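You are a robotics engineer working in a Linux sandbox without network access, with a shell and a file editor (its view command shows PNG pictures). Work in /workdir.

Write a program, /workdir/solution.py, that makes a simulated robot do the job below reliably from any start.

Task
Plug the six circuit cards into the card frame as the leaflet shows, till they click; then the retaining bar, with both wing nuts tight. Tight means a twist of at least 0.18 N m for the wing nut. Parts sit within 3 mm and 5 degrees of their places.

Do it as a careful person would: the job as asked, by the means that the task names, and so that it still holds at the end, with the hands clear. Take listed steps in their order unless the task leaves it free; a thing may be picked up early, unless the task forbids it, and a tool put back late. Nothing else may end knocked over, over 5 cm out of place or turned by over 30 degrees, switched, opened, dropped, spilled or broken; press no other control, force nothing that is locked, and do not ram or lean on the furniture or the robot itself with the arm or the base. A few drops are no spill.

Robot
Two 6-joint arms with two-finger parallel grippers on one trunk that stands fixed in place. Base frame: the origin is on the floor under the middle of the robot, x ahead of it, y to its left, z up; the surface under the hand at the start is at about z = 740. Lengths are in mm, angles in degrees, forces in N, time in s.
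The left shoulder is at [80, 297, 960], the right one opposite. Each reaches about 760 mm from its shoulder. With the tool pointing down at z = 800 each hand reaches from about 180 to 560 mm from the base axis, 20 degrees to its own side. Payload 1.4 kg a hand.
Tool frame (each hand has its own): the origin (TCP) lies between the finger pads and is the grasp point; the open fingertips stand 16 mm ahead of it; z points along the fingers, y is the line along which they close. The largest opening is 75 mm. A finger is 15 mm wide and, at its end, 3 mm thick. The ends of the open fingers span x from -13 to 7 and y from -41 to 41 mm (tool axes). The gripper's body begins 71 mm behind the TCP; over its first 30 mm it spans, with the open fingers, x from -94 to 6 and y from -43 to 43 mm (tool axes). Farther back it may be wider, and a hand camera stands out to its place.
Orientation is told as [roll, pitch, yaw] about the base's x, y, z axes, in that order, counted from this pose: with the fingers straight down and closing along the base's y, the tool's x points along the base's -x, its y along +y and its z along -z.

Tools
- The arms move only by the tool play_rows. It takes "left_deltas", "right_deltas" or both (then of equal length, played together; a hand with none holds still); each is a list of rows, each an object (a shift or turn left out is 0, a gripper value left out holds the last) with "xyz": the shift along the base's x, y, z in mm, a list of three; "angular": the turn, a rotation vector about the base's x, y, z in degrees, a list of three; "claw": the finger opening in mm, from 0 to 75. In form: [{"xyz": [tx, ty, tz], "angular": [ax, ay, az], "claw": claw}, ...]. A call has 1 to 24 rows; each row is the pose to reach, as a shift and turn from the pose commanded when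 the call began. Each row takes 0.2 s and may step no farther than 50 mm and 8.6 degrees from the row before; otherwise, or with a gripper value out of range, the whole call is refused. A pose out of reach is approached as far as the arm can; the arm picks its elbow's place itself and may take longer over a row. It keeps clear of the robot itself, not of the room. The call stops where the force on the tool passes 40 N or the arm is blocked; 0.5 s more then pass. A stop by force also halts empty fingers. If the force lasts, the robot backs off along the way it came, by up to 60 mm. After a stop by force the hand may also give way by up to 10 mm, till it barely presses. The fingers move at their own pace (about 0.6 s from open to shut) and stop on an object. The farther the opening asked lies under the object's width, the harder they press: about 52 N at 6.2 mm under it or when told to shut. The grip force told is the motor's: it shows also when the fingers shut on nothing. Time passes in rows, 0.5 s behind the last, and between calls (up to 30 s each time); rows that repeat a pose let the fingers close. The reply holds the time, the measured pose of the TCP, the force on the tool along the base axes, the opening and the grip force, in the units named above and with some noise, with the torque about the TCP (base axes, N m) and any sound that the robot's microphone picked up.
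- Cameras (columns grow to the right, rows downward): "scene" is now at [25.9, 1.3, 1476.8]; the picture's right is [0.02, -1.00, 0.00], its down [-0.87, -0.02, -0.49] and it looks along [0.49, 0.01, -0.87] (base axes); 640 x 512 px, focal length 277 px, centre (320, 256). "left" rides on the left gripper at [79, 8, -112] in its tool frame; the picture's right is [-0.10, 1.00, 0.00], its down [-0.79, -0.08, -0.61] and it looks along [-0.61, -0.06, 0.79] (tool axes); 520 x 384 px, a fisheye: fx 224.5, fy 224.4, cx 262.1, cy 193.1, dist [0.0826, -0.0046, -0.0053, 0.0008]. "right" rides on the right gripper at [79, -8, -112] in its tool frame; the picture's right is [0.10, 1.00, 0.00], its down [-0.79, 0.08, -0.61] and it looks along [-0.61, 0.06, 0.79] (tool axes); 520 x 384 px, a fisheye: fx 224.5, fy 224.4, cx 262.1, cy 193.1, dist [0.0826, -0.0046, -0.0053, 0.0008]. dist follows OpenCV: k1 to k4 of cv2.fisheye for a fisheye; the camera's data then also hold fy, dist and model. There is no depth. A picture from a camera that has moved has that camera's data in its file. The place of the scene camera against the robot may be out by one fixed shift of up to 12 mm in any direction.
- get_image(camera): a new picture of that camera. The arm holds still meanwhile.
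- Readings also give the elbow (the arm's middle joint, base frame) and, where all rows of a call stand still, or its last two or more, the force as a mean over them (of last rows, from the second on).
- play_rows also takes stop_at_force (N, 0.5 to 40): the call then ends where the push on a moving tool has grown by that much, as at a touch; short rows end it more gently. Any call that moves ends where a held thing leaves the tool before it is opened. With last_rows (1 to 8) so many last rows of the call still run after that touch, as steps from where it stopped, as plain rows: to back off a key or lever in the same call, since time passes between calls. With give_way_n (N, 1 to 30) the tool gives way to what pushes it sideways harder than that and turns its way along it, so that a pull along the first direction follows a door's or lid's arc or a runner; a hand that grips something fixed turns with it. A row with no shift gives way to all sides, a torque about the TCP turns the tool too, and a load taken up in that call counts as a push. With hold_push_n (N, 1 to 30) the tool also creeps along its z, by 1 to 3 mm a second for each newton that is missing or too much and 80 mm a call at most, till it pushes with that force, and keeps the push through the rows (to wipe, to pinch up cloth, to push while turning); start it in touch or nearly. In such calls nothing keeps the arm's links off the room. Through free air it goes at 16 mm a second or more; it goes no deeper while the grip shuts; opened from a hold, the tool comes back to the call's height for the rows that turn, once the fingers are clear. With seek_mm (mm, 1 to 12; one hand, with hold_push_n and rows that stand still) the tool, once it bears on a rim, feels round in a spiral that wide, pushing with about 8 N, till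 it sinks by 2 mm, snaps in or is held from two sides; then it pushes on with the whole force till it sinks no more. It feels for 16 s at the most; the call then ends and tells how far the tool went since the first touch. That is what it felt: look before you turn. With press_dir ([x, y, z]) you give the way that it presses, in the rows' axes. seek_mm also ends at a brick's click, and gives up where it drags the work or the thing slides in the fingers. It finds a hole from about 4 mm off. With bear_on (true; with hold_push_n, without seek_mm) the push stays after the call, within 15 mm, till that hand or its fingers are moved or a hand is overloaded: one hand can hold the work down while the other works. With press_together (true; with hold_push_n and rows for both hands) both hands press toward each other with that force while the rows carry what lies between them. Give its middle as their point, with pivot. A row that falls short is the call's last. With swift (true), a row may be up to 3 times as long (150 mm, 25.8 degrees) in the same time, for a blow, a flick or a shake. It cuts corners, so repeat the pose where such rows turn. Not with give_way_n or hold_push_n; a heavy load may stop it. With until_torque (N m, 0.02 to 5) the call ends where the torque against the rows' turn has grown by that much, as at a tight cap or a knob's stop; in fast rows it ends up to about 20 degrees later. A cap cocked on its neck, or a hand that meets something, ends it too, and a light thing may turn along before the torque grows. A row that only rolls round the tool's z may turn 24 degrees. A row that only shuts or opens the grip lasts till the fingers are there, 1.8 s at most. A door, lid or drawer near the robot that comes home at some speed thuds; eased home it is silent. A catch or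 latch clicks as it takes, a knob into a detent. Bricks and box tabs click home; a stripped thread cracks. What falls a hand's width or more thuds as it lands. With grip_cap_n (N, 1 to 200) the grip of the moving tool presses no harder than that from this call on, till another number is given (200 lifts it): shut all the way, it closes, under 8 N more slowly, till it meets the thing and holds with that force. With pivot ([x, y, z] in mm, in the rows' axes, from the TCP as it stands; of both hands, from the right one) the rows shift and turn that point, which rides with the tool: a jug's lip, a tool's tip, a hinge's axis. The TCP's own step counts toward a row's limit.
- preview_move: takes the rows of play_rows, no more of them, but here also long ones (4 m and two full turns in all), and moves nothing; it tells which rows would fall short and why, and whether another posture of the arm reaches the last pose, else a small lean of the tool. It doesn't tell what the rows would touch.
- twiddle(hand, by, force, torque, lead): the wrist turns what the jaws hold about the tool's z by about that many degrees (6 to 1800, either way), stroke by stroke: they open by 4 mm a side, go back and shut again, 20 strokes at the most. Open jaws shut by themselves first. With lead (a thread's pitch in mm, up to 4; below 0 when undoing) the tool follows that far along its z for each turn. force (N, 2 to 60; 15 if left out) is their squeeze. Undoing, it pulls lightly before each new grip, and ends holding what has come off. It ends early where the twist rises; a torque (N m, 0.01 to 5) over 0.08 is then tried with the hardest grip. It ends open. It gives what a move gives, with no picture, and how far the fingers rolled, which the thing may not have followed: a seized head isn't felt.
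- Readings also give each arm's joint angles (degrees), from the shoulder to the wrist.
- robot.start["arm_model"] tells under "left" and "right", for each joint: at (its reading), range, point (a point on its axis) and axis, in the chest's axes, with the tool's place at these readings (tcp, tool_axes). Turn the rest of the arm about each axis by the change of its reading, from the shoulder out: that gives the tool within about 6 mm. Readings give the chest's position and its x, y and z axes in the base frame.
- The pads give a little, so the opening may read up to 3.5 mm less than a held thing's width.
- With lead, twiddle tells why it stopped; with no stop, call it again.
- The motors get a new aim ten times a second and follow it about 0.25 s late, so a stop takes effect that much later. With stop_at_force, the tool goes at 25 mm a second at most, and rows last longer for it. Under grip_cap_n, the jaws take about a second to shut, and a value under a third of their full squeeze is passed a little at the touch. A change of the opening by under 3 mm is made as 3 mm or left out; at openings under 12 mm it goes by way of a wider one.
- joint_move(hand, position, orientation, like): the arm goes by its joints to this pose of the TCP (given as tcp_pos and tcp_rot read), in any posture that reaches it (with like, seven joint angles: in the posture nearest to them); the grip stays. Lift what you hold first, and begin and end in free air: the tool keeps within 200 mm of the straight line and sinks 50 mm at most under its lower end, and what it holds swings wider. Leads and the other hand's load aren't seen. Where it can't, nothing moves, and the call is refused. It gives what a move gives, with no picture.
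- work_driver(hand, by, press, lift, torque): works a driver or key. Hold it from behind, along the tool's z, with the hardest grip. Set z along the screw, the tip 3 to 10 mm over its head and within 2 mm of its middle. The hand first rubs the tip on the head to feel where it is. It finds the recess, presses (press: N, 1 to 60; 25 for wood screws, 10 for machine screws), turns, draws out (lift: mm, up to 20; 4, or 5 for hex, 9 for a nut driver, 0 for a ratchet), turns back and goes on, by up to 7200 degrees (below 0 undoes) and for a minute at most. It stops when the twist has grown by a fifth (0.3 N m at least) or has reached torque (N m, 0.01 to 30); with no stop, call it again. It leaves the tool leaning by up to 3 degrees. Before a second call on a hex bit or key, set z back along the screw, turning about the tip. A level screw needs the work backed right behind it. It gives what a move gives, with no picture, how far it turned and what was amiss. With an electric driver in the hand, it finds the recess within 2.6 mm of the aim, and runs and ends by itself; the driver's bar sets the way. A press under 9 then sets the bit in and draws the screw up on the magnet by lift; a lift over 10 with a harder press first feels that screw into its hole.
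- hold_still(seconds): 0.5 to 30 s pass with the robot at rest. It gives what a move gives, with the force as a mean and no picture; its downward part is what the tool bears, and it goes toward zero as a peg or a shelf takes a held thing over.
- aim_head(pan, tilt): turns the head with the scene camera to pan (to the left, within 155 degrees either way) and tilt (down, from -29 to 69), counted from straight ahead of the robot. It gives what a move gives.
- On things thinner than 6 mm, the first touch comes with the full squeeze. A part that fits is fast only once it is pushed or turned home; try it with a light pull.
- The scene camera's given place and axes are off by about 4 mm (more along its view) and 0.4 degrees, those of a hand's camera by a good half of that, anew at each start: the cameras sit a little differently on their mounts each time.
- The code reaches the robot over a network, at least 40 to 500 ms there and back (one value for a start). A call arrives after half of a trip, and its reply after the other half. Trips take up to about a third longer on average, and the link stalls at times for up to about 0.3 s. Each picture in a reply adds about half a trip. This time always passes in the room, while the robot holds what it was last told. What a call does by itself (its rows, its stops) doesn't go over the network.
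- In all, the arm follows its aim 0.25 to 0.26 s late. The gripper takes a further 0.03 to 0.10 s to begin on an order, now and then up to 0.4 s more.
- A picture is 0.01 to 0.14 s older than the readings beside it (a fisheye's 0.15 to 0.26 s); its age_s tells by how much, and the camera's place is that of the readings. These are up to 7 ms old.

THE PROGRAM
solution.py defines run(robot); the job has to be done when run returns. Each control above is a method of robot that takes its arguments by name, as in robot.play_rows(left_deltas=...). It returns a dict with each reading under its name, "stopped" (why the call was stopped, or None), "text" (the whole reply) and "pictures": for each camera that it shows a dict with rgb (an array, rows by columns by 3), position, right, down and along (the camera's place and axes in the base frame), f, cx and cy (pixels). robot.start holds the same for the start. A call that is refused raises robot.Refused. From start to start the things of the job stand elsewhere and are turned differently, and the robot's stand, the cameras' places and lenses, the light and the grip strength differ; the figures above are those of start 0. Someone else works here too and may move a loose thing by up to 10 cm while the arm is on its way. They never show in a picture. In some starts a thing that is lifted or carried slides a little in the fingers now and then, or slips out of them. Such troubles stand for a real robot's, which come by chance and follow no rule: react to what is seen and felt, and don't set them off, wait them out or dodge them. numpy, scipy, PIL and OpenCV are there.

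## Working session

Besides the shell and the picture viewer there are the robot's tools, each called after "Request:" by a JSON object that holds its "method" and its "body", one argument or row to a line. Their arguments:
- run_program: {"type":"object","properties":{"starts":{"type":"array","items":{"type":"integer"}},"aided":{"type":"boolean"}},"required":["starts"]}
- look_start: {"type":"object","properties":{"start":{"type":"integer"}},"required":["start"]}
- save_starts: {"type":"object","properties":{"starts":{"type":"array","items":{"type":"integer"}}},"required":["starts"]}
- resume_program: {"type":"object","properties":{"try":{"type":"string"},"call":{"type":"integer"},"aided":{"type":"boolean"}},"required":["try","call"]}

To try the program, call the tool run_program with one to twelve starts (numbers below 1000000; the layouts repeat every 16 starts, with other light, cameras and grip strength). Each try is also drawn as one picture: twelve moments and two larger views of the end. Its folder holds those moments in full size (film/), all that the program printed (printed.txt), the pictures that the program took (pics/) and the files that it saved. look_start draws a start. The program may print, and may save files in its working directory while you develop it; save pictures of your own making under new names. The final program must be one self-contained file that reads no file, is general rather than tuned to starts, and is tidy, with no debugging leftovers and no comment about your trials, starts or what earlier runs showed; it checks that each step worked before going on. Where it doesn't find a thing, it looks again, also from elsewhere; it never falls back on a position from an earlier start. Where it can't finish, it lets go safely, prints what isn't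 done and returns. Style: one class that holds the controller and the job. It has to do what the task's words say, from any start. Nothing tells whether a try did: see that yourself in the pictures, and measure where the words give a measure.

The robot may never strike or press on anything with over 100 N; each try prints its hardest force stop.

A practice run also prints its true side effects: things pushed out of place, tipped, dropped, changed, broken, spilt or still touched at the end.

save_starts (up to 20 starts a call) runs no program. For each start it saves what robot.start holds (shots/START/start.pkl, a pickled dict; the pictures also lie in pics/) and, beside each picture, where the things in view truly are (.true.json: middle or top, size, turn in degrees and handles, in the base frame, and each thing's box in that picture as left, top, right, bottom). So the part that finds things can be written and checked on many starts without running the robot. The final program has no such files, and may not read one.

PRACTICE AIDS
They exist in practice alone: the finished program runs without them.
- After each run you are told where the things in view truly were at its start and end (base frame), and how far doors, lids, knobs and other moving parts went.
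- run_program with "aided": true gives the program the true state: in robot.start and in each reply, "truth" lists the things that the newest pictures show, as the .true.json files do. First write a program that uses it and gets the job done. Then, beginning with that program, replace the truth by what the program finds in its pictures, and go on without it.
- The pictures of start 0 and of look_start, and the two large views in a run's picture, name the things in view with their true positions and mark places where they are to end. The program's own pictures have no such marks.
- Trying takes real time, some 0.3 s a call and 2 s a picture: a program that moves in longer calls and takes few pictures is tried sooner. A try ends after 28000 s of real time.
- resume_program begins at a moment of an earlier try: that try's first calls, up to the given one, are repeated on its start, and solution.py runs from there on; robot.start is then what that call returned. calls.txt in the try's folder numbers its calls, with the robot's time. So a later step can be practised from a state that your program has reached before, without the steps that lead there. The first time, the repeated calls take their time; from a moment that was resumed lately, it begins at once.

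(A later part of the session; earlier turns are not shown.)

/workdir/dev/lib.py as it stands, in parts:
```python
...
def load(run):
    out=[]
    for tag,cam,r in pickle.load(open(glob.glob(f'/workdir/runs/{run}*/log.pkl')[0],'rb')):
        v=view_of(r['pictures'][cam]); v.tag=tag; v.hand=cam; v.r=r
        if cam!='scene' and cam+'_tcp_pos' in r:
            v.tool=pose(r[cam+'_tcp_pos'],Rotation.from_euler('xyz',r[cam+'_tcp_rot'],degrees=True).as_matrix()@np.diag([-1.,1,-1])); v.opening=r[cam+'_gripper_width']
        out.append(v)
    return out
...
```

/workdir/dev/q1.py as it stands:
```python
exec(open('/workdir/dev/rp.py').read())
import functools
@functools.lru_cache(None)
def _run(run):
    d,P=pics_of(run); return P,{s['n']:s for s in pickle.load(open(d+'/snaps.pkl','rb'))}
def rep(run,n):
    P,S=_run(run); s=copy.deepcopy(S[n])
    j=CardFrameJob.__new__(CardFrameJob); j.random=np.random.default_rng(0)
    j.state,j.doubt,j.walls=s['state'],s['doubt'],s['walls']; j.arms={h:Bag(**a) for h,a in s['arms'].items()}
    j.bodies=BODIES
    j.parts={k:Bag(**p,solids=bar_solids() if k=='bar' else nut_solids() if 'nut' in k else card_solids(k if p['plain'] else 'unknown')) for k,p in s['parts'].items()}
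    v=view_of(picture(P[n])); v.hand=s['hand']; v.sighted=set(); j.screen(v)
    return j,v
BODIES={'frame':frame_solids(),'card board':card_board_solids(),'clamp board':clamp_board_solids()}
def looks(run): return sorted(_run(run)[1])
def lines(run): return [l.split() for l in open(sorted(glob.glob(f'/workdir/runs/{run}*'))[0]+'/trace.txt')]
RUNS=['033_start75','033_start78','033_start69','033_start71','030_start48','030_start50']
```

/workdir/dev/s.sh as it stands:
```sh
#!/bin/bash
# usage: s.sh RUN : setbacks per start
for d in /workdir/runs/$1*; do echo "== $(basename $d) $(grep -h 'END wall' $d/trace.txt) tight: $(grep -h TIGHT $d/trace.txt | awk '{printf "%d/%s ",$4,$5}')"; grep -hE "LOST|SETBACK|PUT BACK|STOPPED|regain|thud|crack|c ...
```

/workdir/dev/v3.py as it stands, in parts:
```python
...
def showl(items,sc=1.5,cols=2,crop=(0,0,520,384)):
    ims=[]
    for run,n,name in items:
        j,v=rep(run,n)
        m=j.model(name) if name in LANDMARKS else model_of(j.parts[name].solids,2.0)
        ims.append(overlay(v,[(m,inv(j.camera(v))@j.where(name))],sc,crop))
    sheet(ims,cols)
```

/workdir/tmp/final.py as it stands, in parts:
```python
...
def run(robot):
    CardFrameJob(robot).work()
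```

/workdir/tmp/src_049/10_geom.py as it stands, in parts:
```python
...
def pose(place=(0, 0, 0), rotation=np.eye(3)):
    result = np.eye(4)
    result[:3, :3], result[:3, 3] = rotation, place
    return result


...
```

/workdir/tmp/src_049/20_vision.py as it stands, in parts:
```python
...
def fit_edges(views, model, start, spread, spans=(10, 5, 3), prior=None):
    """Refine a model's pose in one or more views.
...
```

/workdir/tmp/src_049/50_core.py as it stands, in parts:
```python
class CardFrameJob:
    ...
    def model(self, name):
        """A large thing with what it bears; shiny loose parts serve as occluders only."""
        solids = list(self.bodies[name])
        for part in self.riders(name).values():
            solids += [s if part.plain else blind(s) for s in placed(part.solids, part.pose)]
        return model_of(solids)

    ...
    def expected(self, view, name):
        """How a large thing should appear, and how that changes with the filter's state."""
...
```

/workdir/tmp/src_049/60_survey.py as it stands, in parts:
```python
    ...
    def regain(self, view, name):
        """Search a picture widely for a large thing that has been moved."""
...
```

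```bash
cd /workdir; grep -E "overview|sight frame|regain|facing|stud|SAVE|SETBACK" runs/049_start185/trace.txt | cut -c1-170 | head -60; W=110 dev/s.sh 049 | head -70
```

```text
4 9s overview frame 0.73 [450. 151.5] -174.00
4 9s overview card board 0.60 [495. 335.] -90.00
4 9s overview clamp board 0.74 [ 488.5 -158.5] -90.00
7 21s sight frame q0.34 n2001 [-13.67 32.05 -4.09 -1.45 -4.34 -3.16] 18.78
7 21s regain frame q0.69 n1359
7 21s sight frame q0.74 n1379 [ 0.72 0.15 -18.34 2.37 -3.2 -0.59] 8.72
12 39s sight frame q0.73 n1702 [ 17.42 -13.07 -9.83 0.36 -2.82 -0.62] 5.73
12 39s facing 4.144474
12 39s stud -118.00 4.15 33.00 (np.float64(0.0), np.float64(0.0))
14 45s sight frame q0.71 n31 [ 0.15 0.03 -0.07 -0. -0. -0.01] 0.01
17 52s sight frame q0.58 n2122 [-1.06 -0.3 -0.65 0.09 0.02 -0.14] 3.37
17 52s SAVE before yellow 17 wall 45 cpu 4
21 61s sight frame q0.00 n0 [0. 0. 0. 0. 0. 0.] 0.00
23 65s sight frame q0.00 n0 [0. 0. 0. 0. 0. 0.] 0.00
26 70s sight frame q0.00 n0 [0. 0. 0. 0. 0. 0.] 0.00
28 76s sight frame q0.79 n1003 [ 0.45 1.98 0.75 0.5 -0.02 -0.08] 1.95
30 80s sight frame q0.80 n925 [ 0.21 -0.2 -0.45 0.04 -0. 0.01] 0.25
36 93s sight frame q0.80 n811 [ 0.06 0.29 0.21 0.32 0.02 -0.06] 1.51
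38 97s SAVE before blue 38 wall 92 cpu 6
41 103s sight frame q0.66 n474 [ 0.16 -0.61 -0.64 -0.13 0.08 -0.24] 2.01
43 106s sight frame q0.62 n482 [-0.11 -0.24 0.12 -0.18 0.01 -0.02] 1.06
46 111s sight frame q0.70 n508 [ 0.14 0.19 -0.18 -0.09 0.04 -0.01] 0.29
48 117s sight frame q0.82 n972 [ 0.44 1.81 0.9 0.52 0.14 -0.01] 2.43
50 120s sight frame q0.80 n976 [ 0.25 0.09 -0.1 0.04 -0.03 0.1 ] 0.30
56 133s sight frame q0.79 n898 [ 0. 0.3 0.19 0.21 -0.07 0.08] 0.89
58 137s SAVE before red 58 wall 141 cpu 8
61 143s sight frame q0.53 n1342 [-0.07 -0.79 -0.27 -0.01 0.2 -0.09] 3.65
63 147s sight frame q0.50 n1168 [-0.12 -0.5 0.02 0.02 -0.02 -0.09] 1.03
65 151s sight frame q0.50 n1153 [-0.2 -0.3 0.14 0.01 0.07 0.01] 0.23
68 156s sight frame q0.50 n1303 [ 0.17 0.3 -0.13 0.04 0.32 -0.02] 1.84
70 162s sight frame q0.72 n1163 [-0.04 1.56 1.18 0.53 0.27 -0.04] 2.75
72 165s sight frame q0.72 n1153 [ 0.34 0.42 0.13 0.13 -0.01 0.18] 1.38
78 178s sight frame q0.72 n961 [ 0.05 0.58 0.48 0.31 0.05 -0.13] 1.40
80 182s SAVE before white 80 wall 202 cpu 10
83 188s sight frame q0.00 n0 [0. 0. 0. 0. 0. 0.] 0.00
85 192s sight frame q0.00 n0 [0. 0. 0. 0. 0. 0.] 0.00
88 197s sight frame q0.00 n0 [0. 0. 0. 0. 0. 0.] 0.00
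90 202s sight frame q0.60 n1284 [ 2.72 3.98 0.46 0.94 -0.63 -0.01] 12.57
92 206s sight frame q0.59 n1242 [ 0.15 -0.16 0.43 -0. -0.21 0.15] 1.03
98 219s sight frame q0.51 n957 [ 0.57 0.46 0.47 0.23 -0.67 0.03] 4.72
100 223s SAVE before green 100 wall 254 cpu 12
103 229s sight frame q0.00 n0 [0. 0. 0. 0. 0. 0.] 0.00
105 233s sight frame q0.00 n0 [0. 0. 0. 0. 0. 0.] 0.00
108 238s sight frame q0.00 n0 [0. 0. 0. 0. 0. 0.] 0.00
111 245s sight frame q0.54 n1215 [ 1.34 3.24 0.32 0.87 -0.14 -0.09] 6.65
114 251s sight frame q0.47 n1148 [ 0.74 0.29 -0.78 0.24 -1.01 -0.02] 13.33
114 251s regain frame q0.46 n1153
116 257s sight frame q0.66 n1662 [-0.51 -0.04 1.22 0.4 0.4 -0.12] 4.80
119 263s sight frame q0.47 n1137 [ 0.75 0.51 -0.61 0.15 -0.95 0.08] 9.67
119 263s regain frame q0.47 n1156
121 268s sight frame q0.66 n1663 [-0.38 -0.24 1.05 0.42 0.31 -0.05] 4.46
124 275s sight frame q0.47 n1145 [ 0.9 0.22 -0.89 0.09 -1.01 0.01] 11.20
124 275s regain frame q0.47 n1157
126 280s sight frame q0.66 n1666 [-0.87 -0.28 0.75 0.33 0.37 -0.07] 3.47
130 290s sight frame q0.47 n1138 [ 0.79 0.87 -0.24 0.24 -0.83 0.13] 6.77
132 294s sight frame q0.46 n1126 [ 0.55 0.3 -0.54 0.21 -0.97 -0.1 ] 11.25
132 294s regain frame q0.46 n1148
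134 299s sight frame q0.67 n1692 [-0.67 -0.11 1.42 0.41 0.49 -0.1 ] 6.29
137 305s sight frame q0.47 n1137 [ 0.82 0.71 -0.84 0.25 -1.01 -0.11] 12.09
137 305s regain frame q0.47 n1152
== 049_start176 600 1250s END wall 1607 cpu 62 tight: 2211/0.37 2207/0.35 
162 308s STOPPED stopped in row 5 (left hand): the held thing left the tool; the commanded pose is now the mea
162 308s cut
162 308s LOST LookupError('the bar has slipped')
== 049_start177 816 1814s END wall 2226 cpu 96 tight: 2206/0.36 2216/0.41 
== 049_start178 776 1718s END wall 2141 cpu 105 tight: 2202/0.37 2201/0.41 
27 66s STOPPED stopped in row 5 (left hand): the held thing left the tool; the commanded pose is now the measu
27 66s cut
27 66s LOST LookupError('the yellow has slipped')
46 115s SETBACK RuntimeError('the yellow card lies out of reach')
330 774s SETBACK RuntimeError('the bar does not come down on the posts')
== 049_start179 1285 2726s END wall 2970 cpu 168 tight: 2206/0.36 2206/0.42 
131 291s STOPPED stopped in row 7 (left hand): the arm was blocked; the commanded pose is now the measured one
131 291s cut
157 351s STOPPED stopped in row 7 (left hand): the arm was blocked; the commanded pose is now the measured one
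157 351s cut
== 049_start180 696 1442s END wall 1874 cpu 81 tight: 2206/0.37 2205/0.37 
== 049_start181 695 1573s END wall 1828 cpu 77 tight: 2223/0.39 2206/0.37 
472 1043s STOPPED stopped in row 5 (right hand): the held thing left the tool; the commanded pose is now the m
472 1043s cut
474 1045s LOST LookupError('the second wing nut has slipped')
512 1131s STOPPED stopped in row 1 (right hand): the held thing left the tool; the commanded pose is now the m
== 049_start183 650 1380s END wall 1707 cpu 68 tight: 2206/0.38 2207/0.41 
61 139s STOPPED stopped in row 7 (left hand): the arm was blocked; the commanded pose is now the measured one
61 139s cut
== 049_start185 1073 2596s END wall 3157 cpu 196 tight: 
7 21s regain frame q0.69 n1359
114 251s regain frame q0.46 n1153
119 263s regain frame q0.47 n1156
124 275s regain frame q0.47 n1157
132 294s regain frame q0.46 n1148
137 305s regain frame q0.47 n1152
142 317s regain frame q0.47 n1143
147 329s regain frame q0.47 n1120
== 049_start187 689 1428s END wall 1728 cpu 69 tight: 2206/0.38 2230/0.39 
208 420s STOPPED stopped in row 7 (left hand): the arm was blocked; the commanded pose is now the measured one
208 420s cut
234 469s STOPPED stopped in row 7 (left hand): the arm was blocked; the commanded pose is now the measured one
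234 469s cut
250 502s STOPPED stopped in row 9 (right hand): the held thing left the tool; the commanded pose is now the me
250 502s cut
250 502s LOST LookupError('the bar has slipped')
== 049_start188 513 1235s END wall 1517 cpu 55 tight: 2215/0.42 2206/0.38 
== 049_start190 768 1665s END wall 1960 cpu 75 tight: 2206/0.36 2235/0.42 
== 049_start191 560 1245s END wall 1547 cpu 71 tight: 2210/0.38 2201/0.40 
164 347s STOPPED stopped in row 5 (right hand): the held thing left the tool; the commanded pose is now the me
164 347s cut
164 347s LOST LookupError('the bar has slipped')
181 383s STOPPED stopped in row 5 (right hand): the held thing left the tool; the commanded pose is now the me
181 383s cut
181 383s LOST LookupError('the bar has slipped')
```

```bash
cd /workdir; cat src/20_vision.py | sed -n 1,319p
```

```text
# ------------------------------------------------------------------ solid models

def loft(bottom, top, colour, smooth=False):
    """The convex solid between two polygons; a smooth one shows only its outline."""
    bottom, top = np.asarray(bottom, float), np.asarray(top, float)
    middle = np.vstack([bottom, top]).mean(0)
    n = len(bottom)

    def plane(corners):
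        normal = np.linalg.svd(corners - corners.mean(0))[2][2]
        normal = normal * np.sign(normal @ (corners.mean(0) - middle))
        return np.r_[normal, normal @ corners.mean(0)]

    planes = [plane(np.array([bottom[i], bottom[(i + 1) % n], top[(i + 1) % n], top[i]]))
              for i in range(n)] + [plane(bottom), plane(top)]
    edges = []
    for i in range(n):
        j = (i + 1) % n
        edges += [(bottom[i], bottom[j], i, n, False), (top[i], top[j], i, n + 1, False),
                  (bottom[j], top[j], i, j, smooth)]
    return Bag(corners=np.vstack([bottom, top]), planes=np.array(planes), edges=edges,
               colour=colour)


def prism(outline, z0, z1, colour, smooth=False):
    return loft([(*p, z0) for p in outline], [(*p, z1) for p in outline], colour, smooth)


def box(xs, ys, zs, colour):
    return prism([(xs[i], ys[j]) for i, j in ((0, 0), (1, 0), (1, 1), (0, 1))], *zs, colour)


def ring(x, y, z, radius, sides=14, turn=0.0):
    angles = np.radians(turn + 360.0 * np.arange(sides) / sides)
    return [(x + radius * np.cos(a), y + radius * np.sin(a), z) for a in angles]


def rod(x, y, zs, radius, colour, top_radius=None):
    return loft(ring(x, y, zs[0], radius), ring(x, y, zs[1], top_radius or radius), colour, True)


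def blind(solid):
    """The same solid as a mere backdrop or occluder: its own edges are not fitted."""
    return Bag(**{**vars(solid), 'edges': []})


def placed(solids, where):
    """The solids, carried to a pose."""
    result = []
    for solid in solids:
        normals = solid.planes[:, :3] @ where[:3, :3].T
        result.append(Bag(
            corners=carry(where, solid.corners), colour=solid.colour,
            planes=np.c_[normals, solid.planes[:, 3] + normals @ where[:3, 3]],
            edges=[(carry(where, a), carry(where, b), *rest) for a, b, *rest in solid.edges]))
    return result


def model_of(solids, spacing=3.0, shy=0):
    """Solids with points strung along their edges; points within `shy` pixels of an occluder go unused."""
    points, tangents, sides, outline = [], [], [], []
    for solid in solids:
        for a, b, one, other, outline_only in solid.edges:
            count = max(1, int(round(norm(b - a) / spacing)))
            points += [a + (b - a) * (k + 0.5) / count for k in range(count)]
            tangents += [unit(b - a)] * count
            sides += [solid.planes[[one, other], :3]] * count
            outline += [outline_only] * count
    centres = np.array([(s.corners.min(0) + s.corners.max(0)) / 2 for s in solids])
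    return Bag(solids=solids, points=np.array(points), tangents=np.array(tangents),
               sides=np.array(sides), outline=np.array(outline), centres=centres, shy=shy,
               own=np.array([bool(solid.edges) for solid in solids]),
               radii=np.array([norm(s.corners - c, axis=1).max()
                               for s, c in zip(solids, centres)]))


def cast(model, eye, rays):
    """Distance, solid and face normal of the first thing that each unit ray meets."""
    distance = np.full(len(rays), np.inf)
    which = np.full(len(rays), -1)
    normal = np.zeros((len(rays), 3))
    offsets = model.centres - eye
    near = (offsets ** 2).sum(1) - np.maximum(rays @ offsets.T, 0) ** 2 < model.radii ** 2
    for index in np.flatnonzero(near.any(0)):
        planes = model.solids[index].planes
        rows = np.flatnonzero(near[:, index])
        slope = rays[rows] @ planes[:, :3].T
        slope[np.abs(slope) < 1e-9] = 1e-9
        reach = (planes[:, 3] - planes[:, :3] @ eye) / slope
        entries = np.where(slope < 0, reach, -np.inf)
        enter = entries.max(1)
        hit = ((enter < np.where(slope > 0, reach, np.inf).min(1)) & (enter > 0)
               & (enter < distance[rows]))
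        distance[rows[hit]], which[rows[hit]] = enter[hit], index
        normal[rows[hit]] = planes[entries[hit].argmax(1), :3]
    return distance, which, normal


def paint(model, eye, rays):
    """The colour expected along each ray, how far it may be trusted, and the solid seen."""
    _, which, normal = cast(model, eye, rays)
    table = np.array([COLOURS[s.colour] for s in model.solids] + [COLOURS['unknown']], float)
    shade = np.where(which < 0, 1.0, 0.62 + 0.38 * np.clip(normal[:, 2], 0, 1))
    return table[which, :3] * shade[:, None], table[which, 3] * shade, which


# ------------------------------------------------------------------ pictures

def view_of(picture):
    """A picture with its lens and its camera's pose as read."""
    axes = np.c_[picture['right'], picture['down'], picture['along']]
    image = np.asarray(picture['rgb'], np.float32)
    image = image * np.float32(230 / max(np.percentile(image.max(2), 90), 120))
    view = Bag(image=image, focal=np.array([picture['f'], picture.get('fy', picture['f'])]),
               centre=np.array([picture['cx'], picture['cy']]) - 0.5, dist=picture.get('dist'),
               pose=pose(picture['position'], Rotation.from_matrix(axes).as_matrix()),
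               free=np.zeros(image.shape[:2], np.float32))
    view.free[3:-3, 3:-3] = 1
    if view.dist is not None:
        rows, columns = np.indices(image.shape[:2])
        view.free[np.hypot(columns - view.centre[0], rows - view.centre[1]) > 252] = 0
    return view


def bend(view, angle):
    return angle * np.polyval([*view.dist[::-1], 1.0], angle ** 2)


def project(view, points):
    """Pixels of points given in the camera's frame."""
    if view.dist is None:
        return points[..., :2] / np.maximum(points[..., 2:], 1e-3) * view.focal + view.centre
    aside = np.maximum(norm(points[..., :2], axis=-1, keepdims=True), 1e-9)
    radius = bend(view, np.minimum(np.arctan2(aside, points[..., 2:]), 1.5))
    return points[..., :2] / aside * radius * view.focal + view.centre


def rays_of(view, pixels):
    """Unit rays through pixels, in the camera's frame."""
    plane = (np.asarray(pixels, float) - view.centre) / view.focal
    if view.dist is None:
        return unit(np.concatenate([plane, np.ones_like(plane[..., :1])], -1))
    angles = np.linspace(0, 1.5, 300)
    angle = np.interp(norm(plane, axis=-1, keepdims=True), bend(view, angles), angles)
    return np.concatenate([unit(plane) * np.sin(angle), np.cos(angle)], -1)


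def sample(image, pixels, mode=cv2.INTER_LINEAR):
    """Image values at an (n, m, 2) array of pixels."""
    return cv2.remap(image, np.ascontiguousarray(pixels, np.float32), None, mode)


def visible_edges(view, model, seen):
    """Edge points that show when the model has the pose `seen` in the camera's frame."""
    eye = inv(seen)[:3, 3]
    facing = np.einsum('nkd,nd->nk', model.sides, eye - model.points) > 0
    index = np.flatnonzero(np.where(model.outline, facing[:, 0] != facing[:, 1], facing.any(1)))
    pixels = project(view, carry(seen, model.points[index]))
    index = index[sample(view.free, pixels[None])[0] > 0.99] if len(index) else index
    offsets = model.points[index] - eye
    index = index[cast(model, eye, unit(offsets))[0] > norm(offsets, axis=1) - 0.35]
    points = model.points[index]
    pixels = project(view, carry(seen, points))
    along = project(view, carry(seen, points + 0.1 * model.tangents[index])) - pixels
    scale = view.focal[0] / norm(points - eye, axis=1)
    keep = norm(along, axis=1) > 0.025 * scale
    normals = unit(np.c_[-along[:, 1], along[:, 0]])
    for aside in (-model.shy, model.shy) if model.shy else ():
        distance, which, _ = cast(model, eye, rays_of(view, pixels + aside * normals) @ seen[:3, :3])
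        keep &= model.own[which] | (distance > norm(points - eye, axis=1) - 6)
    return index[keep], pixels[keep], normals[keep]


def edge_evidence(view, model, seen, span):
    """For each visible edge point, how much the picture looks like that edge along its normal."""
    index, pixels, normals = visible_edges(view, model, seen)
    if len(index) < 4:
        return None
    back = inv(seen)
    (lo, lo_doubt, _), (hi, hi_doubt, _) = (
        paint(model, back[:3, 3], rays_of(view, pixels + s * normals) @ back[:3, :3].T)
        for s in (-0.9, 0.9))
    contrast = hi - lo
    strength = norm(contrast, axis=1)
    doubt = np.maximum(lo_doubt, hi_doubt)
    signed = strength > doubt
    offsets = np.arange(-span - 1, span + 1.01, 0.5)
    grid = pixels[:, None] + offsets[:, None] * normals[:, None]
    along = np.c_[normals[:, 1], -normals[:, 0]][:, None]
    profile = sum(sample(view.image, grid + s * along, cv2.INTER_CUBIC) for s in (-0.8, 0, 0.8)) / 3
    slope = profile[:, 2:] - profile[:, :-2]
    response = np.where(signed[:, None], np.einsum('nkc,nc->nk', slope, unit(contrast)),
                        norm(slope, axis=2))
    response = np.maximum(response, 0) * (sample(view.free, grid)[:, 1:-1] > 0.99)
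    left, mid, right = response[:, :-2], response[:, 1:-1], response[:, 2:]
    peak = (mid > left) & (mid >= right)
    place = offsets[2:-2] + 0.25 * (left - right) / np.minimum(left - 2 * mid + right, -1e-6)
    score = np.where(peak, mid ** 2 / (mid ** 2 + 22.0 ** 2), 0)
    best = np.argsort(-score, axis=1)[:, :5]
    light = profile[:, 2 * span - 1:2 * span + 6].max((1, 2))
    weight = np.where(signed, np.clip(strength / 70, 0.3, 1), 0.5) * np.clip(light / 110, 0.2, 1) ** 2
    keep = (strength > 8) | (doubt > 60)
    return Bag(index=index[keep], points=model.points[index[keep]], pixels=pixels[keep],
               normals=normals[keep], weight=weight[keep],
               place=np.take_along_axis(np.clip(place, -span, span), best, 1)[keep],
               score=np.take_along_axis(score, best, 1)[keep])


def edge_terms(view, evidence, seen, blur):
    """Jacobian, residuals and weights of the edge points for a small move in the model's frame."""
    def offset(shift):
        pixels = project(view, carry(seen, evidence.points + shift))
        return ((pixels - evidence.pixels) * evidence.normals).sum(1)

    now = offset(0.0)
    gradient = np.stack([(offset(0.05 * axis) - now) / 0.05 for axis in np.eye(3)], 1)
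    jacobian = np.c_[gradient, np.radians(np.cross(evidence.points, gradient))]
    miss = evidence.place - now[:, None]
    belief = evidence.score * np.exp(-0.5 * (miss / blur) ** 2)
    total = belief.sum(1) + 1e-9
    support = total / (total + 0.15)
    return jacobian, (belief * miss).sum(1) / total, evidence.weight * support


def fit_edges(views, model, start, spread, spans=(10, 5, 3), prior=None):
    """Refine a model's pose in one or more views.

    `views` pairs each view with the pose that leads from the frame of `start` to its
    camera. `spread` tells how far (mm, degrees, in the model's frame) the pose may lie
    from `prior`. The result's quality is the share of edge points found where they belong.
    """
    prior = start if prior is None else prior
    spread = np.asarray(spread, float)
    stiffness = np.diag(spread ** -2.0) if spread.ndim == 1 else np.linalg.inv(spread)
    found = Bag(pose=start, quality=0.0, count=0, spread=np.linalg.inv(stiffness))
    for span in spans:
        evidence = [(view, to_camera, edge_evidence(view, model, to_camera @ found.pose, span))
                    for view, to_camera in views]
        evidence = [e for e in evidence if e[2] is not None and len(e[2].index) > 3]
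        if not evidence:
            return Bag(**{**vars(found), 'quality': 0.0})
        for blur in np.geomspace(0.55 * span, max(0.2 * span, 0.7), 6):
            terms = [edge_terms(view, e, to_camera @ found.pose, blur)
                     for view, to_camera, e in evidence]
            jacobian, miss, weight = (np.concatenate(part) for part in zip(*terms))
            weighted = jacobian.T * weight / max(blur, 1.0) ** 2
            normal = weighted @ jacobian + stiffness
            pull = weighted @ miss - stiffness @ step_of(inv(prior) @ found.pose)
            found.pose = found.pose @ nudge(np.linalg.solve(normal, pull))
        found.quality = weight.sum() / sum(e.weight.sum() for _, _, e in evidence)
        found.count, found.spread = len(weight), np.linalg.inv(normal)
    return found


def plan_view(view, camera, middle, half, pitch):
    """The picture laid out on a level plane round `middle`: colours, validity and plane points."""
    ticks = np.arange(-round(half / pitch), round(half / pitch) + 1) * pitch
    points = np.stack(np.broadcast_arrays(ticks[:, None], ticks[None, :], 0.0), -1) + middle
    pixels = project(view, carry(inv(camera), points))
    coarse = pitch * view.focal[0] / norm(camera[:3, 3] - middle)
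    image = cv2.GaussianBlur(view.image, (0, 0), max(0.45 * coarse, 0.3))
    return sample(image, pixels), (sample(view.free, pixels) > 0.99).astype(np.float32), points


def opponent(colours):
    """Brightness and two stressed colour differences, which shading alters little."""
    r, g, b = np.moveaxis(np.log(colours + 12.0), -1, 0)
    return np.stack([(r + g + b) / 3, 2.5 * (r - g), 1.5 * (g - b)], -1).astype(np.float32)


def match(view, camera, model, guess, height, size, reach, turns, pitch):
    """Correlate the model's looks with the picture over level shifts and turns about the vertical.

    `size` is the template's radius on the plane `height` above the guess. Returns
    (score, pose) for each turn, best first.
    """
    middle = guess[:3, 3] + (0, 0, height)
    image, valid, points = plan_view(view, camera, middle, size + reach, pitch)
    image = opponent(image) * valid[..., None]
    rim = round((size + reach) / pitch) - round(size / pitch)
    inner = points[rim:len(points) - rim, rim:len(points) - rim]
    results = []

    def slide(big, small):
        return cv2.matchTemplate(big, np.ascontiguousarray(small, np.float32), cv2.TM_CCORR)

    for turn in turns:
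        trial = pose(guess[:3, 3], rot_z(turn) @ guess[:3, :3])
        eye = carry(inv(trial), camera[:3, 3])
        colour, doubt, which = paint(model, eye, unit(carry(inv(trial), inner.reshape(-1, 3)) - eye))
        mask = ((which >= 0) * np.minimum(1, (45 / doubt) ** 2)).reshape(inner.shape[:2])
        looks = opponent(cv2.GaussianBlur(colour.reshape(inner.shape), (0, 0), 0.6))
        count = np.maximum(slide(valid, mask), 1e-3)
        cross, image_power = slide(image, looks * mask[..., None]), slide((image ** 2).sum(2), mask)
        looks_power = slide(valid, (looks ** 2).sum(2) * mask)
        for c in range(3):
            image_sum = slide(np.ascontiguousarray(image[..., c]), mask)
            looks_sum = slide(valid, looks[..., c] * mask)
            cross -= image_sum * looks_sum / count
            image_power -= image_sum ** 2 / count
            looks_power -= looks_sum ** 2 / count
        share = count / max(mask.sum(), 1e-3)
        score = cross / np.sqrt(np.maximum(image_power * looks_power, 1e-3 * count ** 2))
        score *= np.clip(share / 0.7, 0, 1) ** 0.5
        i, j = np.unravel_index(score.argmax(), score.shape)
        results.append((float(score[i, j]), pose(((i - rim) * pitch, (j - rim) * pitch, 0)) @ trial))
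    return sorted(results, key=lambda result: -result[0])


def colours_at(view, model, seen, points):
    """The colours of those points of a model that show in the picture."""
    points = np.asarray(points, float)
    eye = inv(seen)[:3, 3]
    pixels = project(view, carry(seen, points))[None]
    shows = ((cast(model, eye, unit(points - eye))[0] > norm(points - eye, axis=1) - 0.6)
             & (sample(view.free, pixels)[0] > 0.99))
    return sample(view.image, pixels)[0][shows]
```

```bash
cd /workdir; cat dev/v3.py; ls dev; sed -n 1,30p runs/049_start185/trace.txt | cut -c1-150; python3 - <<'EOF'
import sys,pickle,numpy as np
sys.path.insert(0,'dev')
np.set_printoptions(precision=2,suppress=True,linewidth=200)
from v3 import *
EOF
```

```text
exec(open('/workdir/dev/q1.py').read())
def showl(items,sc=1.5,cols=2,crop=(0,0,520,384)):
    ims=[]
    for run,n,name in items:
        j,v=rep(run,n)
        m=j.model(name) if name in LANDMARKS else model_of(j.parts[name].solids,2.0)
        ims.append(overlay(v,[(m,inv(j.camera(v))@j.where(name))],sc,crop))
    sheet(ims,cols)
base.py
body.py
body2.py
body3.py
body4.py
body5.py
build.py
c1.py
c2.py
c3.py
d1.py
d2.py
d3.py
d4.py
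d5.py
d6.py
d7.py
d8.py
dbg.py
e1.py
e2.py
e3.py
e4.py
e40.py
e41.py
e42.py
e43.py
e5.py
ed.py
f1.py
f2.py
f3.py
g0.py
g1.py
g10.py
g11.py
g12.py
g13.py
g9.py
k1.py
kin.py
kin0.py
lay.py
lib.py
mk.sh
mont.py
nutdata.py
o1.py
o2.py
off.py
q1.py
q2.py
q3.py
q4.py
q5.py
q6.py
q7.py
q8.py
rp.py
s.sh
s1.py
t.sh
truth.py
v1.py
v2.py
v3.py
v4.py
w1.py
w2.py
w3.py
w4.py
w5.py
w6.py
w7.py
w8.py
x1.py
x10.py
x11.py
x2.py
x3.py
x4.py
x41.py
x42.py
x43.py
x44.py
x45.py
x46.py
x47.py
x5.py
x6.py
x7.py
x8.py
x9.py
xall.py
xnuts.py
xshort.py
4 9s PIC scene
4 9s overview frame 0.73 [450. 151.5] -174.00
4 9s overview card board 0.60 [495. 335.] -90.00
4 9s overview clamp board 0.74 [ 488.5 -158.5] -90.00
4 9s route 0.00 0 39
7 21s PIC right
7 21s sight frame q0.34 n2001 [-13.67 32.05 -4.09 -1.45 -4.34 -3.16] 18.78
7 21s sight card board q0.34 n565 [ 33.18 -9.89 -17.12 4.73 -2.89 -0.16] 31.26
7 21s sight clamp board q0.00 n0 [ 6. 30. 0. -0. -0. 2.] 0.34
7 21s regain frame q0.69 n1359
7 21s sight frame q0.74 n1379 [ 0.72 0.15 -18.34 2.37 -3.2 -0.59] 8.72
7 21s route 0.00 0 40
9 32s route 0.00 0 23
12 39s PIC left
12 39s sight frame q0.73 n1702 [ 17.42 -13.07 -9.83 0.36 -2.82 -0.62] 5.73
12 39s sight card board q0.75 n506 [15. 0.09 -1.27 -0.36 0.07 -0.73] 4.82
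12 39s sight clamp board q0.78 n427 [13.95 10.5 -1.91 0.2 0.05 1.51] 5.05
12 39s facing 4.144474
12 39s stud -118.00 4.15 33.00 (np.float64(0.0), np.float64(0.0))
12 39s route 0.00 0 15
14 45s PIC left
14 45s sight card board q0.74 n641 [-3.37 6.61 0.05 0.15 0.93 0.04] 4.92
14 45s sight frame q0.71 n31 [ 0.15 0.03 -0.07 -0. -0. -0.01] 0.01
14 45s sight clamp board q0.00 n0 [0. 0. 0. 0. 0. 0.] 0.00
14 45s route 0.00 0 22
17 52s PIC left
17 52s sight card board q0.80 n654 [ 2.11 0.29 -0.21 -0.21 -0. 0.02] 1.35
17 52s sight frame q0.58 n2122 [-1.06 -0.3 -0.65 0.09 0.02 -0.14] 3.37
17 52s card yellow 3 [0.52 3.02 2.98 2.08 2.83 2.14] 0.34 0.00 451 451 42
17 52s card blue 0 [2.74 0.28 3.95 1.38 2.03 1.41] 0.46 0.16 451 451 42
```

```bash
cd /workdir; cat dev/q1.py; python3 - <<'EOF'
exec(open('/workdir/dev/v3.py').read())
R='049_start185'
showl([(R,7,'frame'),(R,12,'frame'),(R,17,'frame'),(R,28,'frame')],1.5)
S=pickle.load(open('/workdir/runs/'+R+'/snaps.pkl','rb'))
for s in S[:12]: print(s['n'],s['hand'],s['state'][48:].round(1), s['state'][:6].round(1), s['state'][24:30].round(1))
EOF
```

```text
exec(open('/workdir/dev/rp.py').read())
import functools
@functools.lru_cache(None)
def _run(run):
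    d,P=pics_of(run); return P,{s['n']:s for s in pickle.load(open(d+'/snaps.pkl','rb'))}
def rep(run,n):
    P,S=_run(run); s=copy.deepcopy(S[n])
    j=CardFrameJob.__new__(CardFrameJob); j.random=np.random.default_rng(0)
    j.state,j.doubt,j.walls=s['state'],s['doubt'],s['walls']; j.arms={h:Bag(**a) for h,a in s['arms'].items()}
    j.bodies=BODIES
    j.parts={k:Bag(**p,solids=bar_solids() if k=='bar' else nut_solids() if 'nut' in k else card_solids(k if p['plain'] else 'unknown')) for k,p in s['parts'].items()}
    v=view_of(picture(P[n])); v.hand=s['hand']; v.sighted=set(); j.screen(v)
    return j,v
BODIES={'frame':frame_solids(),'card board':card_board_solids(),'clamp board':clamp_board_solids()}
def looks(run): return sorted(_run(run)[1])
def lines(run): return [l.split() for l in open(sorted(glob.glob(f'/workdir/runs/{run}*'))[0]+'/trace.txt')]
RUNS=['033_start75','033_start78','033_start69','033_start71','030_start48','030_start50']
7 right [ 450.   151.5 -174.   495.   335.   -90.   488.5 -158.5  -90. ] [0. 0. 0. 0. 0. 0.] [0. 0. 0. 0. 0. 0.]
12 left [ 415.9  134.8 -173.8  493.7  323.5  -90.8  496.  -170.1  -89. ] [ 1.  -1.1 -0.5 -0.6  1.9  0.7] [ 1.2 -1.  -1.2 -1.4  0.9  0.9]
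14 left [ 416.7  136.2 -174.8  498.6  323.6  -91.8  491.7 -170.1  -90. ] [ 0.8 -1.3 -0.3 -0.8  1.5 -0.5] [ 1.2 -0.8 -1.4 -1.5  1.4  1.8]
17 left [ 418.2  136.7 -175.   499.8  323.4  -91.9  492.6 -170.2  -90.1] [ 0.6 -1.1 -0.6 -0.8  1.4 -0.7] [ 1.2 -0.7 -1.6 -1.6  1.4  1.8]
21 left [ 418.9  136.5 -175.1  500.9  322.9  -92.   492.8 -170.8  -90.2] [ 0.7 -1.  -0.7 -0.9  1.3 -0.8] [ 1.1 -0.6 -1.7 -1.6  1.5  1.9]
23 left [ 419.   136.5 -175.1  501.   322.9  -92.   492.8 -170.8  -90.3] [ 0.7 -1.  -0.7 -0.9  1.3 -0.8] [ 1.1 -0.6 -1.7 -1.6  1.5  1.9]
26 left [ 418.9  136.5 -175.1  500.4  322.7  -92.   492.8 -170.8  -90.2] [ 0.7 -1.  -0.6 -0.9  1.3 -0.8] [ 1.1 -0.6 -1.7 -1.6  1.5  1.9]
28 left [ 419.5  136.6 -175.1  500.5  323.7  -92.   493.  -170.7  -90.3] [ 0.6 -0.9 -0.7 -0.9  1.4 -0.8] [ 1.1 -0.6 -1.7 -1.6  1.4  1.8]
30 left [ 419.5  136.5 -175.   500.4  323.8  -91.9  493.1 -170.5  -90.3] [ 0.6 -1.  -0.6 -0.9  1.4 -0.8] [ 1.1 -0.6 -1.7 -1.6  1.4  1.8]
36 left [ 419.5  136.5 -175.   500.5  323.9  -91.9  493.  -170.3  -90.2] [ 0.6 -1.  -0.6 -0.9  1.4 -0.8] [ 1.1 -0.6 -1.7 -1.6  1.4  1.8]
41 left [ 420.   136.5 -175.1  501.3  323.6  -91.9  493.2 -170.5  -90.3] [ 0.6 -0.9 -0.8 -0.9  1.3 -0.8] [ 1.  -0.6 -1.8 -1.6  1.4  1.8]
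43 left [ 419.8  136.7 -175.1  501.   323.7  -91.9  493.1 -170.4  -90.3] [ 0.6 -1.  -0.6 -0.9  1.3 -0.8] [ 1.1 -0.6 -1.8 -1.6  1.4  1.8]
```

View /workdir/tmp/m.png

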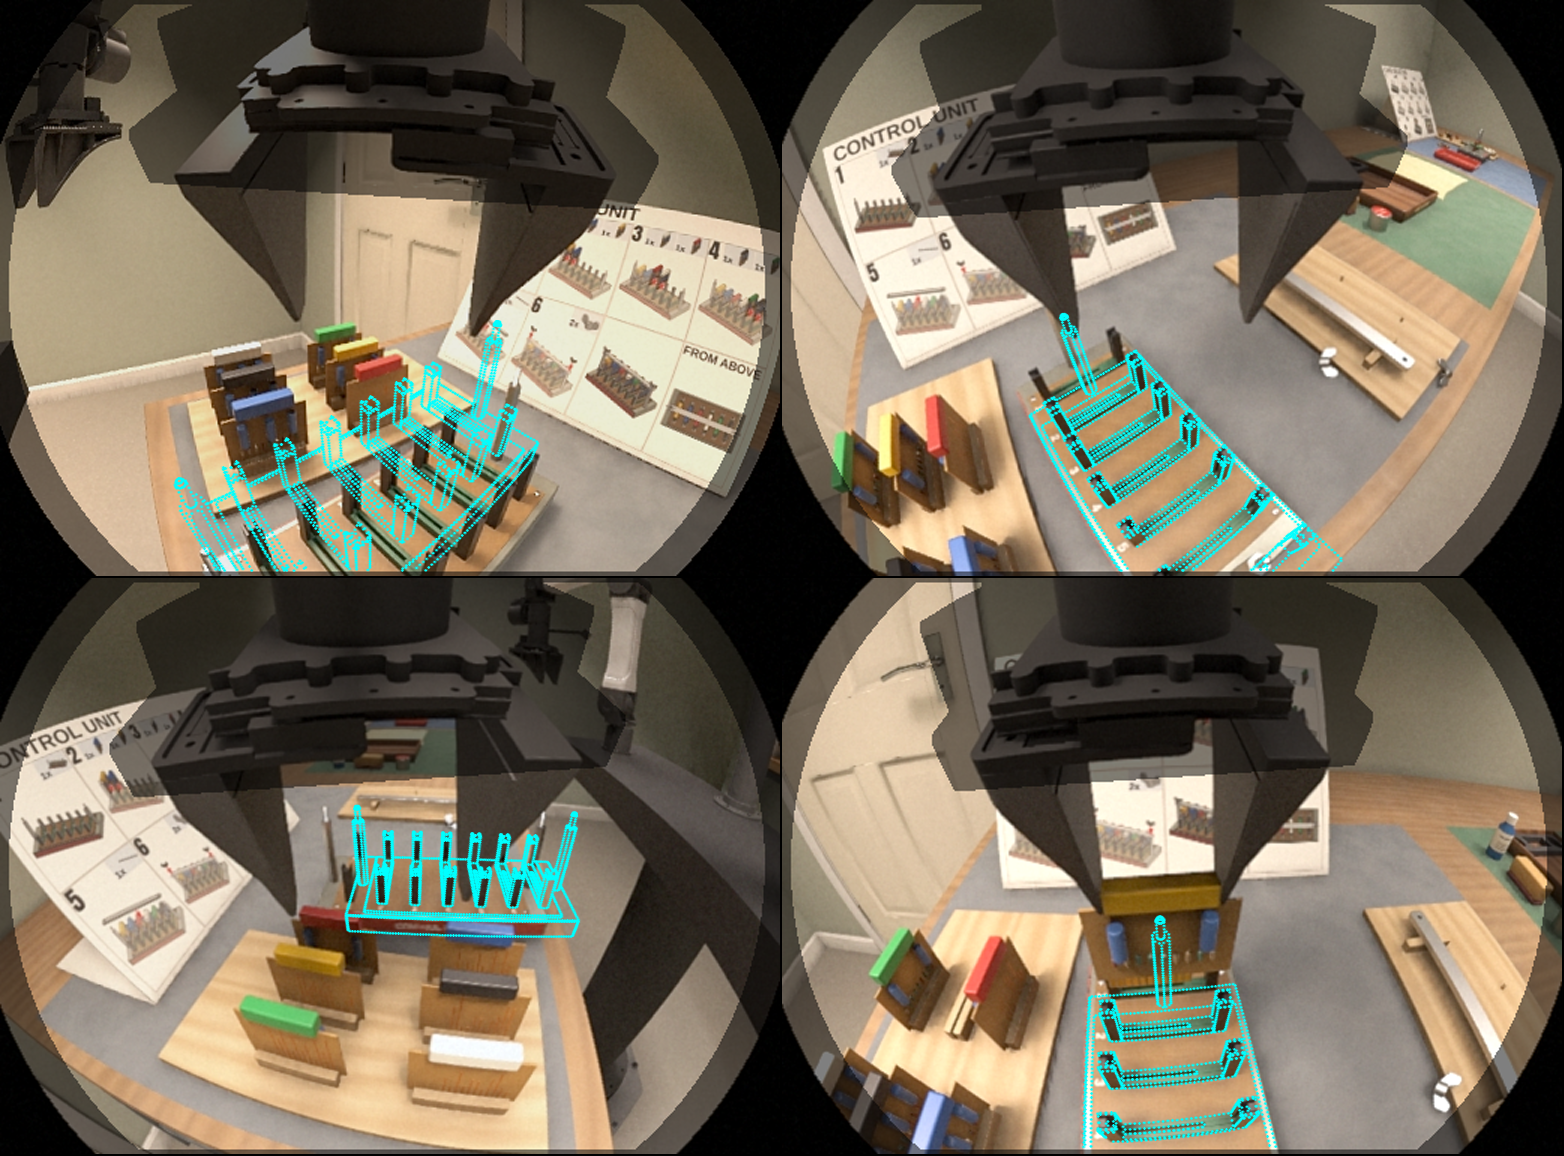

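```bash
cd /workdir; cat dev/rp.py | head -30; nproc; cat > dev/g14.py <<'EOF'
exec(open('/workdir/dev/q1.py').read())
from multiprocessing import Pool
def one(run):
    L=looks(run); out=[]
    for k in range(4):
        # state after look k is the snapshot of that look
        j,v=rep(run,L[k]); S=_run(run)[1]
        j.trace=lambda *a:None
        seen,J=j.expected(v,'frame'); m=j.model('frame')
        if run.endswith('185') and k==0:
            j.regain(v,'frame'); seen,J=j.expected(v,'frame')
        r=[fit_edges([(v.beyond,np.eye(4))],m,seen@pose((d,0,0)),[6]*3+[2]*3,(8,4,3)) for d in (-36,0,36)]
        out.append('%s '%v.hand[0]+' '.join('%.2f/%4d'%(f.quality,f.count) for f in r))
    return run+'  '+' | '.join(out)
runs=[os.path.basename(d) for d in sorted(glob.glob('/workdir/runs/04[479]_*'))]
with Pool(4) as p:
    for l in p.map(one,runs): print(l[4:])
EOF
sed -i '1a import os' dev/g14.py; time python3 dev/g14.py
```

```text
"""Replay helper: rebuild job state and view for each look of a run."""
exec(open('/workdir/dev/lib.py').read())
import os, copy
_src=''.join(open(f).read() for f in sorted(glob.glob('/workdir/src/[5-8]*.py')))
exec(_src)
def pics_of(run):
    d=sorted(glob.glob(f'/workdir/runs/{run}*'))[0]
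    ns=[int(l.split()[0]) for l in open(d+'/trace.txt') if ' PIC ' in l]
    fs=[f for f in sorted(glob.glob(d+'/pics/*.png'),key=lambda f:int(os.path.basename(f).split('_')[0])) if not os.path.basename(f).startswith('000')]
    return d,dict(zip(ns,fs[-len(ns):]))
def picture(f):
    j=json.load(open(f[:-4]+'.json')); j['rgb']=cv2.imread(f)[...,::-1]; return j
def replay(run,n):
    d,P=pics_of(run)
    s=[s for s in pickle.load(open(d+'/snaps.pkl','rb')) if s['n']==n][-1]
    j=CardFrameJob.__new__(CardFrameJob); j.random=np.random.default_rng(0)
    j.state,j.doubt,j.walls=s['state'],s['doubt'],s['walls']; j.arms={h:Bag(**a) for h,a in s['arms'].items()}
    j.bodies={'frame':frame_solids(),'card board':card_board_solids(),'clamp board':clamp_board_solids()}
    j.parts={k:Bag(**p,solids=bar_solids() if k=='bar' else nut_solids() if 'nut' in k else card_solids(k if p['plain'] else 'unknown')) for k,p in s['parts'].items()}
    v=view_of(picture(P[n])); v.hand=h=s['hand']; v.sighted=set()
    j.screen(v)
    return j,v
def zoom(v,crop,sc,g=0.8):
    im=(255*(np.clip(v.image,0,255)/255.)**g).astype(np.uint8)[...,::-1]
    im=cv2.resize(im[crop[1]:crop[3],crop[0]:crop[2]],None,fx=sc,fy=sc,interpolation=cv2.INTER_CUBIC)
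    return im[::-1,::-1].copy()
2
start112  r 0.64/2258 0.80/2201 0.64/2096 | l 0.77/1536 0.81/1857 0.65/2211 | l 0.40/  10 0.00/   0 0.00/   0 | l 0.57/2014 0.74/1991 0.57/1934
start113  r 0.56/2312 0.71/2244 0.58/2106 | l 0.62/2132 0.79/1863 0.74/1548 | l 0.00/   0 0.00/   0 0.00/   0 | l 0.66/1852 0.74/1934 0.63/1983
start114  r 0.72/1227 0.77/1533 0.62/1835 | l 0.57/2591 0.73/2589 0.55/2589 | l 0.13/ 445 0.62/ 128 0.00/   0 | l 0.57/1823 0.73/1636 0.61/1396
start115  r 0.56/2368 0.75/2327 0.57/2289 | l 0.61/1951 0.75/1626 0.71/1340 | l 0.45/  16 0.00/   0 0.00/   0 | l 0.57/1977 0.72/1963 0.60/1850
start116  r 0.69/1934 0.78/2207 0.64/2394 | l 0.68/2424 0.81/2357 0.71/2308 | l 0.00/   0 0.00/   0 0.13/  13 | l 0.63/1652 0.75/1729 0.61/1782
start117  r 0.59/2592 0.72/2603 0.56/2598 | l 0.76/1607 0.81/1936 0.65/2112 | l 0.57/1713 0.76/1443 0.68/1102 | l 0.47/1308 0.69/1082 0.59/ 765
start118  r 0.64/2397 0.80/2379 0.64/2282 | l 0.63/2005 0.78/1769 0.73/1480 | l 0.58/  57 0.58/  59 0.58/  57 | l 0.64/1698 0.72/1957 0.63/1860
start119  r 0.66/2163 0.78/2305 0.63/2374 | l 0.65/2294 0.80/2018 0.73/1788 | l 0.00/   0 0.81/  54 0.27/ 258 | l 0.55/1948 0.71/2172 0.56/2058
start120  r 0.55/2371 0.73/2340 0.56/2293 | l 0.65/2207 0.81/1800 0.77/1488 | l 0.00/   0 0.00/   0 0.00/   0 | l 0.65/1897 0.78/1786 0.65/1852
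start121  r 0.57/2148 0.74/1981 0.64/1762 | l 0.61/2197 0.74/1984 0.69/1700 | l 0.21/ 177 0.76/  66 0.59/  11 | l 0.53/1868 0.66/1958 0.52/1985
start122  r 0.66/2162 0.80/1862 0.75/1547 | l 0.57/2623 0.73/2551 0.59/2473 | l 0.17/ 404 0.61/ 119 0.00/   0 | l 0.56/2096 0.72/2057 0.57/2015
start123  r 0.67/2015 0.74/2203 0.60/2390 | l 0.73/1703 0.78/2003 0.62/2155 | r 0.58/ 485 0.71/ 794 0.47/1092 | r 0.63/ 610 0.69/ 962 0.51/1211
start124  r 0.57/2412 0.75/2405 0.57/2350 | l 0.74/1783 0.81/2002 0.62/2312 | l 0.80/ 123 0.81/ 164 0.66/ 206 | l 0.72/1832 0.79/1904 0.73/1647
start125  r 0.63/2437 0.78/2487 0.62/2494 | l 0.75/1628 0.78/1942 0.61/2299 | l 0.00/   0 0.00/   0 0.00/   0 | l 0.54/1953 0.74/1728 0.58/1751
start126  r 0.81/1744 0.66/1919 0.55/2174 | l 0.75/2165 0.57/2302 0.48/2217 | l 0.76/ 378 0.53/ 497 0.40/ 646 | l 0.74/1715 0.63/1513 0.49/1510
start127  r 0.66/2366 0.80/2258 0.67/2125 | l 0.71/1609 0.76/1860 0.63/2099 | l 0.36/  45 0.00/   0 0.00/   0 | l 0.49/1986 0.69/1934 0.55/1944
start128  r 0.53/2200 0.70/2270 0.53/2298 | l 0.61/2245 0.77/1887 0.73/1574 | l 0.25/  11 0.00/   0 0.00/   0 | l 0.55/2035 0.73/2009 0.56/1952
start129  r 0.63/2471 0.79/2470 0.64/2387 | l 0.63/2171 0.79/1889 0.75/1577 | l 0.00/   0 0.00/   0 0.00/   0 | l 0.66/1874 0.73/1956 0.63/2019
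start130  r 0.62/1857 0.77/1564 0.71/1257 | l 0.59/2607 0.75/2594 0.59/2606 | l 0.14/ 303 0.00/   0 0.00/   0 | l 0.58/1887 0.75/1659 0.64/1426
start131  r 0.58/2070 0.76/2135 0.56/2174 | l 0.74/1373 0.77/1657 0.63/1993 | l 0.35/  13 0.00/   0 0.00/   0 | l 0.55/2010 0.71/1912 0.60/1752
start135  r 0.65/2124 0.76/2276 0.61/2369 | l 0.65/2328 0.78/2125 0.71/1892 | l 0.70/   6 0.69/  84 0.31/ 374 | l 0.52/1919 0.65/2133 0.51/2053
start137  r 0.62/2017 0.80/1814 0.72/1532 | l 0.62/2168 0.78/1934 0.72/1641 | l 0.37/ 239 0.81/ 154 0.67/  32 | l 0.57/1817 0.70/2026 0.53/2055
start165  r 0.57/2531 0.74/2536 0.60/2516 | l 0.59/2085 0.73/1922 0.68/1594 | l 0.62/ 818 0.74/1114 0.53/1433 | l 0.60/ 769 0.74/1045 0.54/1293
start171  r 0.68/1792 0.74/2060 0.60/2376 | l 0.71/1697 0.76/2016 0.61/2176 | r 0.54/2342 0.70/2262 0.54/2154 | r 0.51/1991 0.66/1972 0.51/1855
start176  r 0.59/2630 0.73/2633 0.58/2619 | l 0.75/1530 0.78/1844 0.65/2147 | l 0.40/  13 0.00/   0 0.00/   0 | l 0.53/2018 0.70/1980 0.54/1919
start177  r 0.62/2470 0.77/2477 0.62/2436 | l 0.65/2242 0.81/1983 0.76/1669 | l 0.00/   0 0.00/   0 0.00/   0 | l 0.69/1854 0.76/1927 0.66/1972
start178  r 0.69/1969 0.82/1669 0.78/1361 | l 0.62/2655 0.79/2658 0.63/2653 | l 0.12/ 350 0.77/  51 0.00/   0 | l 0.64/1925 0.80/1717 0.69/1512
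start179  r 0.59/2226 0.78/2214 0.60/2169 | l 0.63/2056 0.77/1724 0.73/1441 | l 0.50/   9 0.00/   0 0.00/   0 | l 0.59/2027 0.76/1956 0.63/1797
start180  r 0.71/1783 0.79/2003 0.66/2245 | l 0.65/2334 0.79/2306 0.68/2139 | l 0.00/   0 0.00/   0 0.11/   9 | l 0.59/1691 0.71/1781 0.55/1831
start181  r 0.63/2561 0.77/2556 0.59/2558 | l 0.72/1701 0.78/2022 0.63/2145 | l 0.62/ 853 0.76/1139 0.52/1464 | l 0.61/ 813 0.76/1088 0.54/1336
start183  r 0.66/2102 0.80/2229 0.63/2335 | l 0.68/1988 0.81/1675 0.76/1409 | l 0.68/   7 0.81/  76 0.35/ 314 | l 0.58/1956 0.74/2138 0.59/2013
start185  r 0.81/1703 0.75/1412 0.73/1108 | l 0.80/1934 0.73/1707 0.69/1510 | l 0.82/ 149 0.71/  32 0.00/   0 | l 0.73/2080 0.58/2123 0.47/2091
start187  r 0.67/2005 0.74/2229 0.59/2420 | l 0.72/1731 0.77/2065 0.61/2238 | r 0.54/2350 0.71/2296 0.54/2193 | r 0.52/2031 0.69/1991 0.52/1882
start188  r 0.60/2359 0.78/2372 0.60/2336 | l 0.74/1638 0.81/1843 0.64/2131 | l 0.83/ 119 0.83/ 166 0.72/ 200 | l 0.72/1806 0.78/1880 0.71/1693
start190  r 0.72/1725 0.80/1899 0.64/2179 | l 0.70/1829 0.78/2038 0.61/2221 | l 0.74/ 285 0.77/ 398 0.55/ 525 | l 0.67/1721 0.77/1692 0.63/1555
start191  r 0.64/2385 0.79/2260 0.65/2128 | l 0.68/1635 0.73/1879 0.61/2113 | l 0.36/  31 0.00/   0 0.00/   0 | l 0.46/1997 0.64/1928 0.50/1958
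real	0m39.793s
user	1m17.495s
sys	0m0.779s
```

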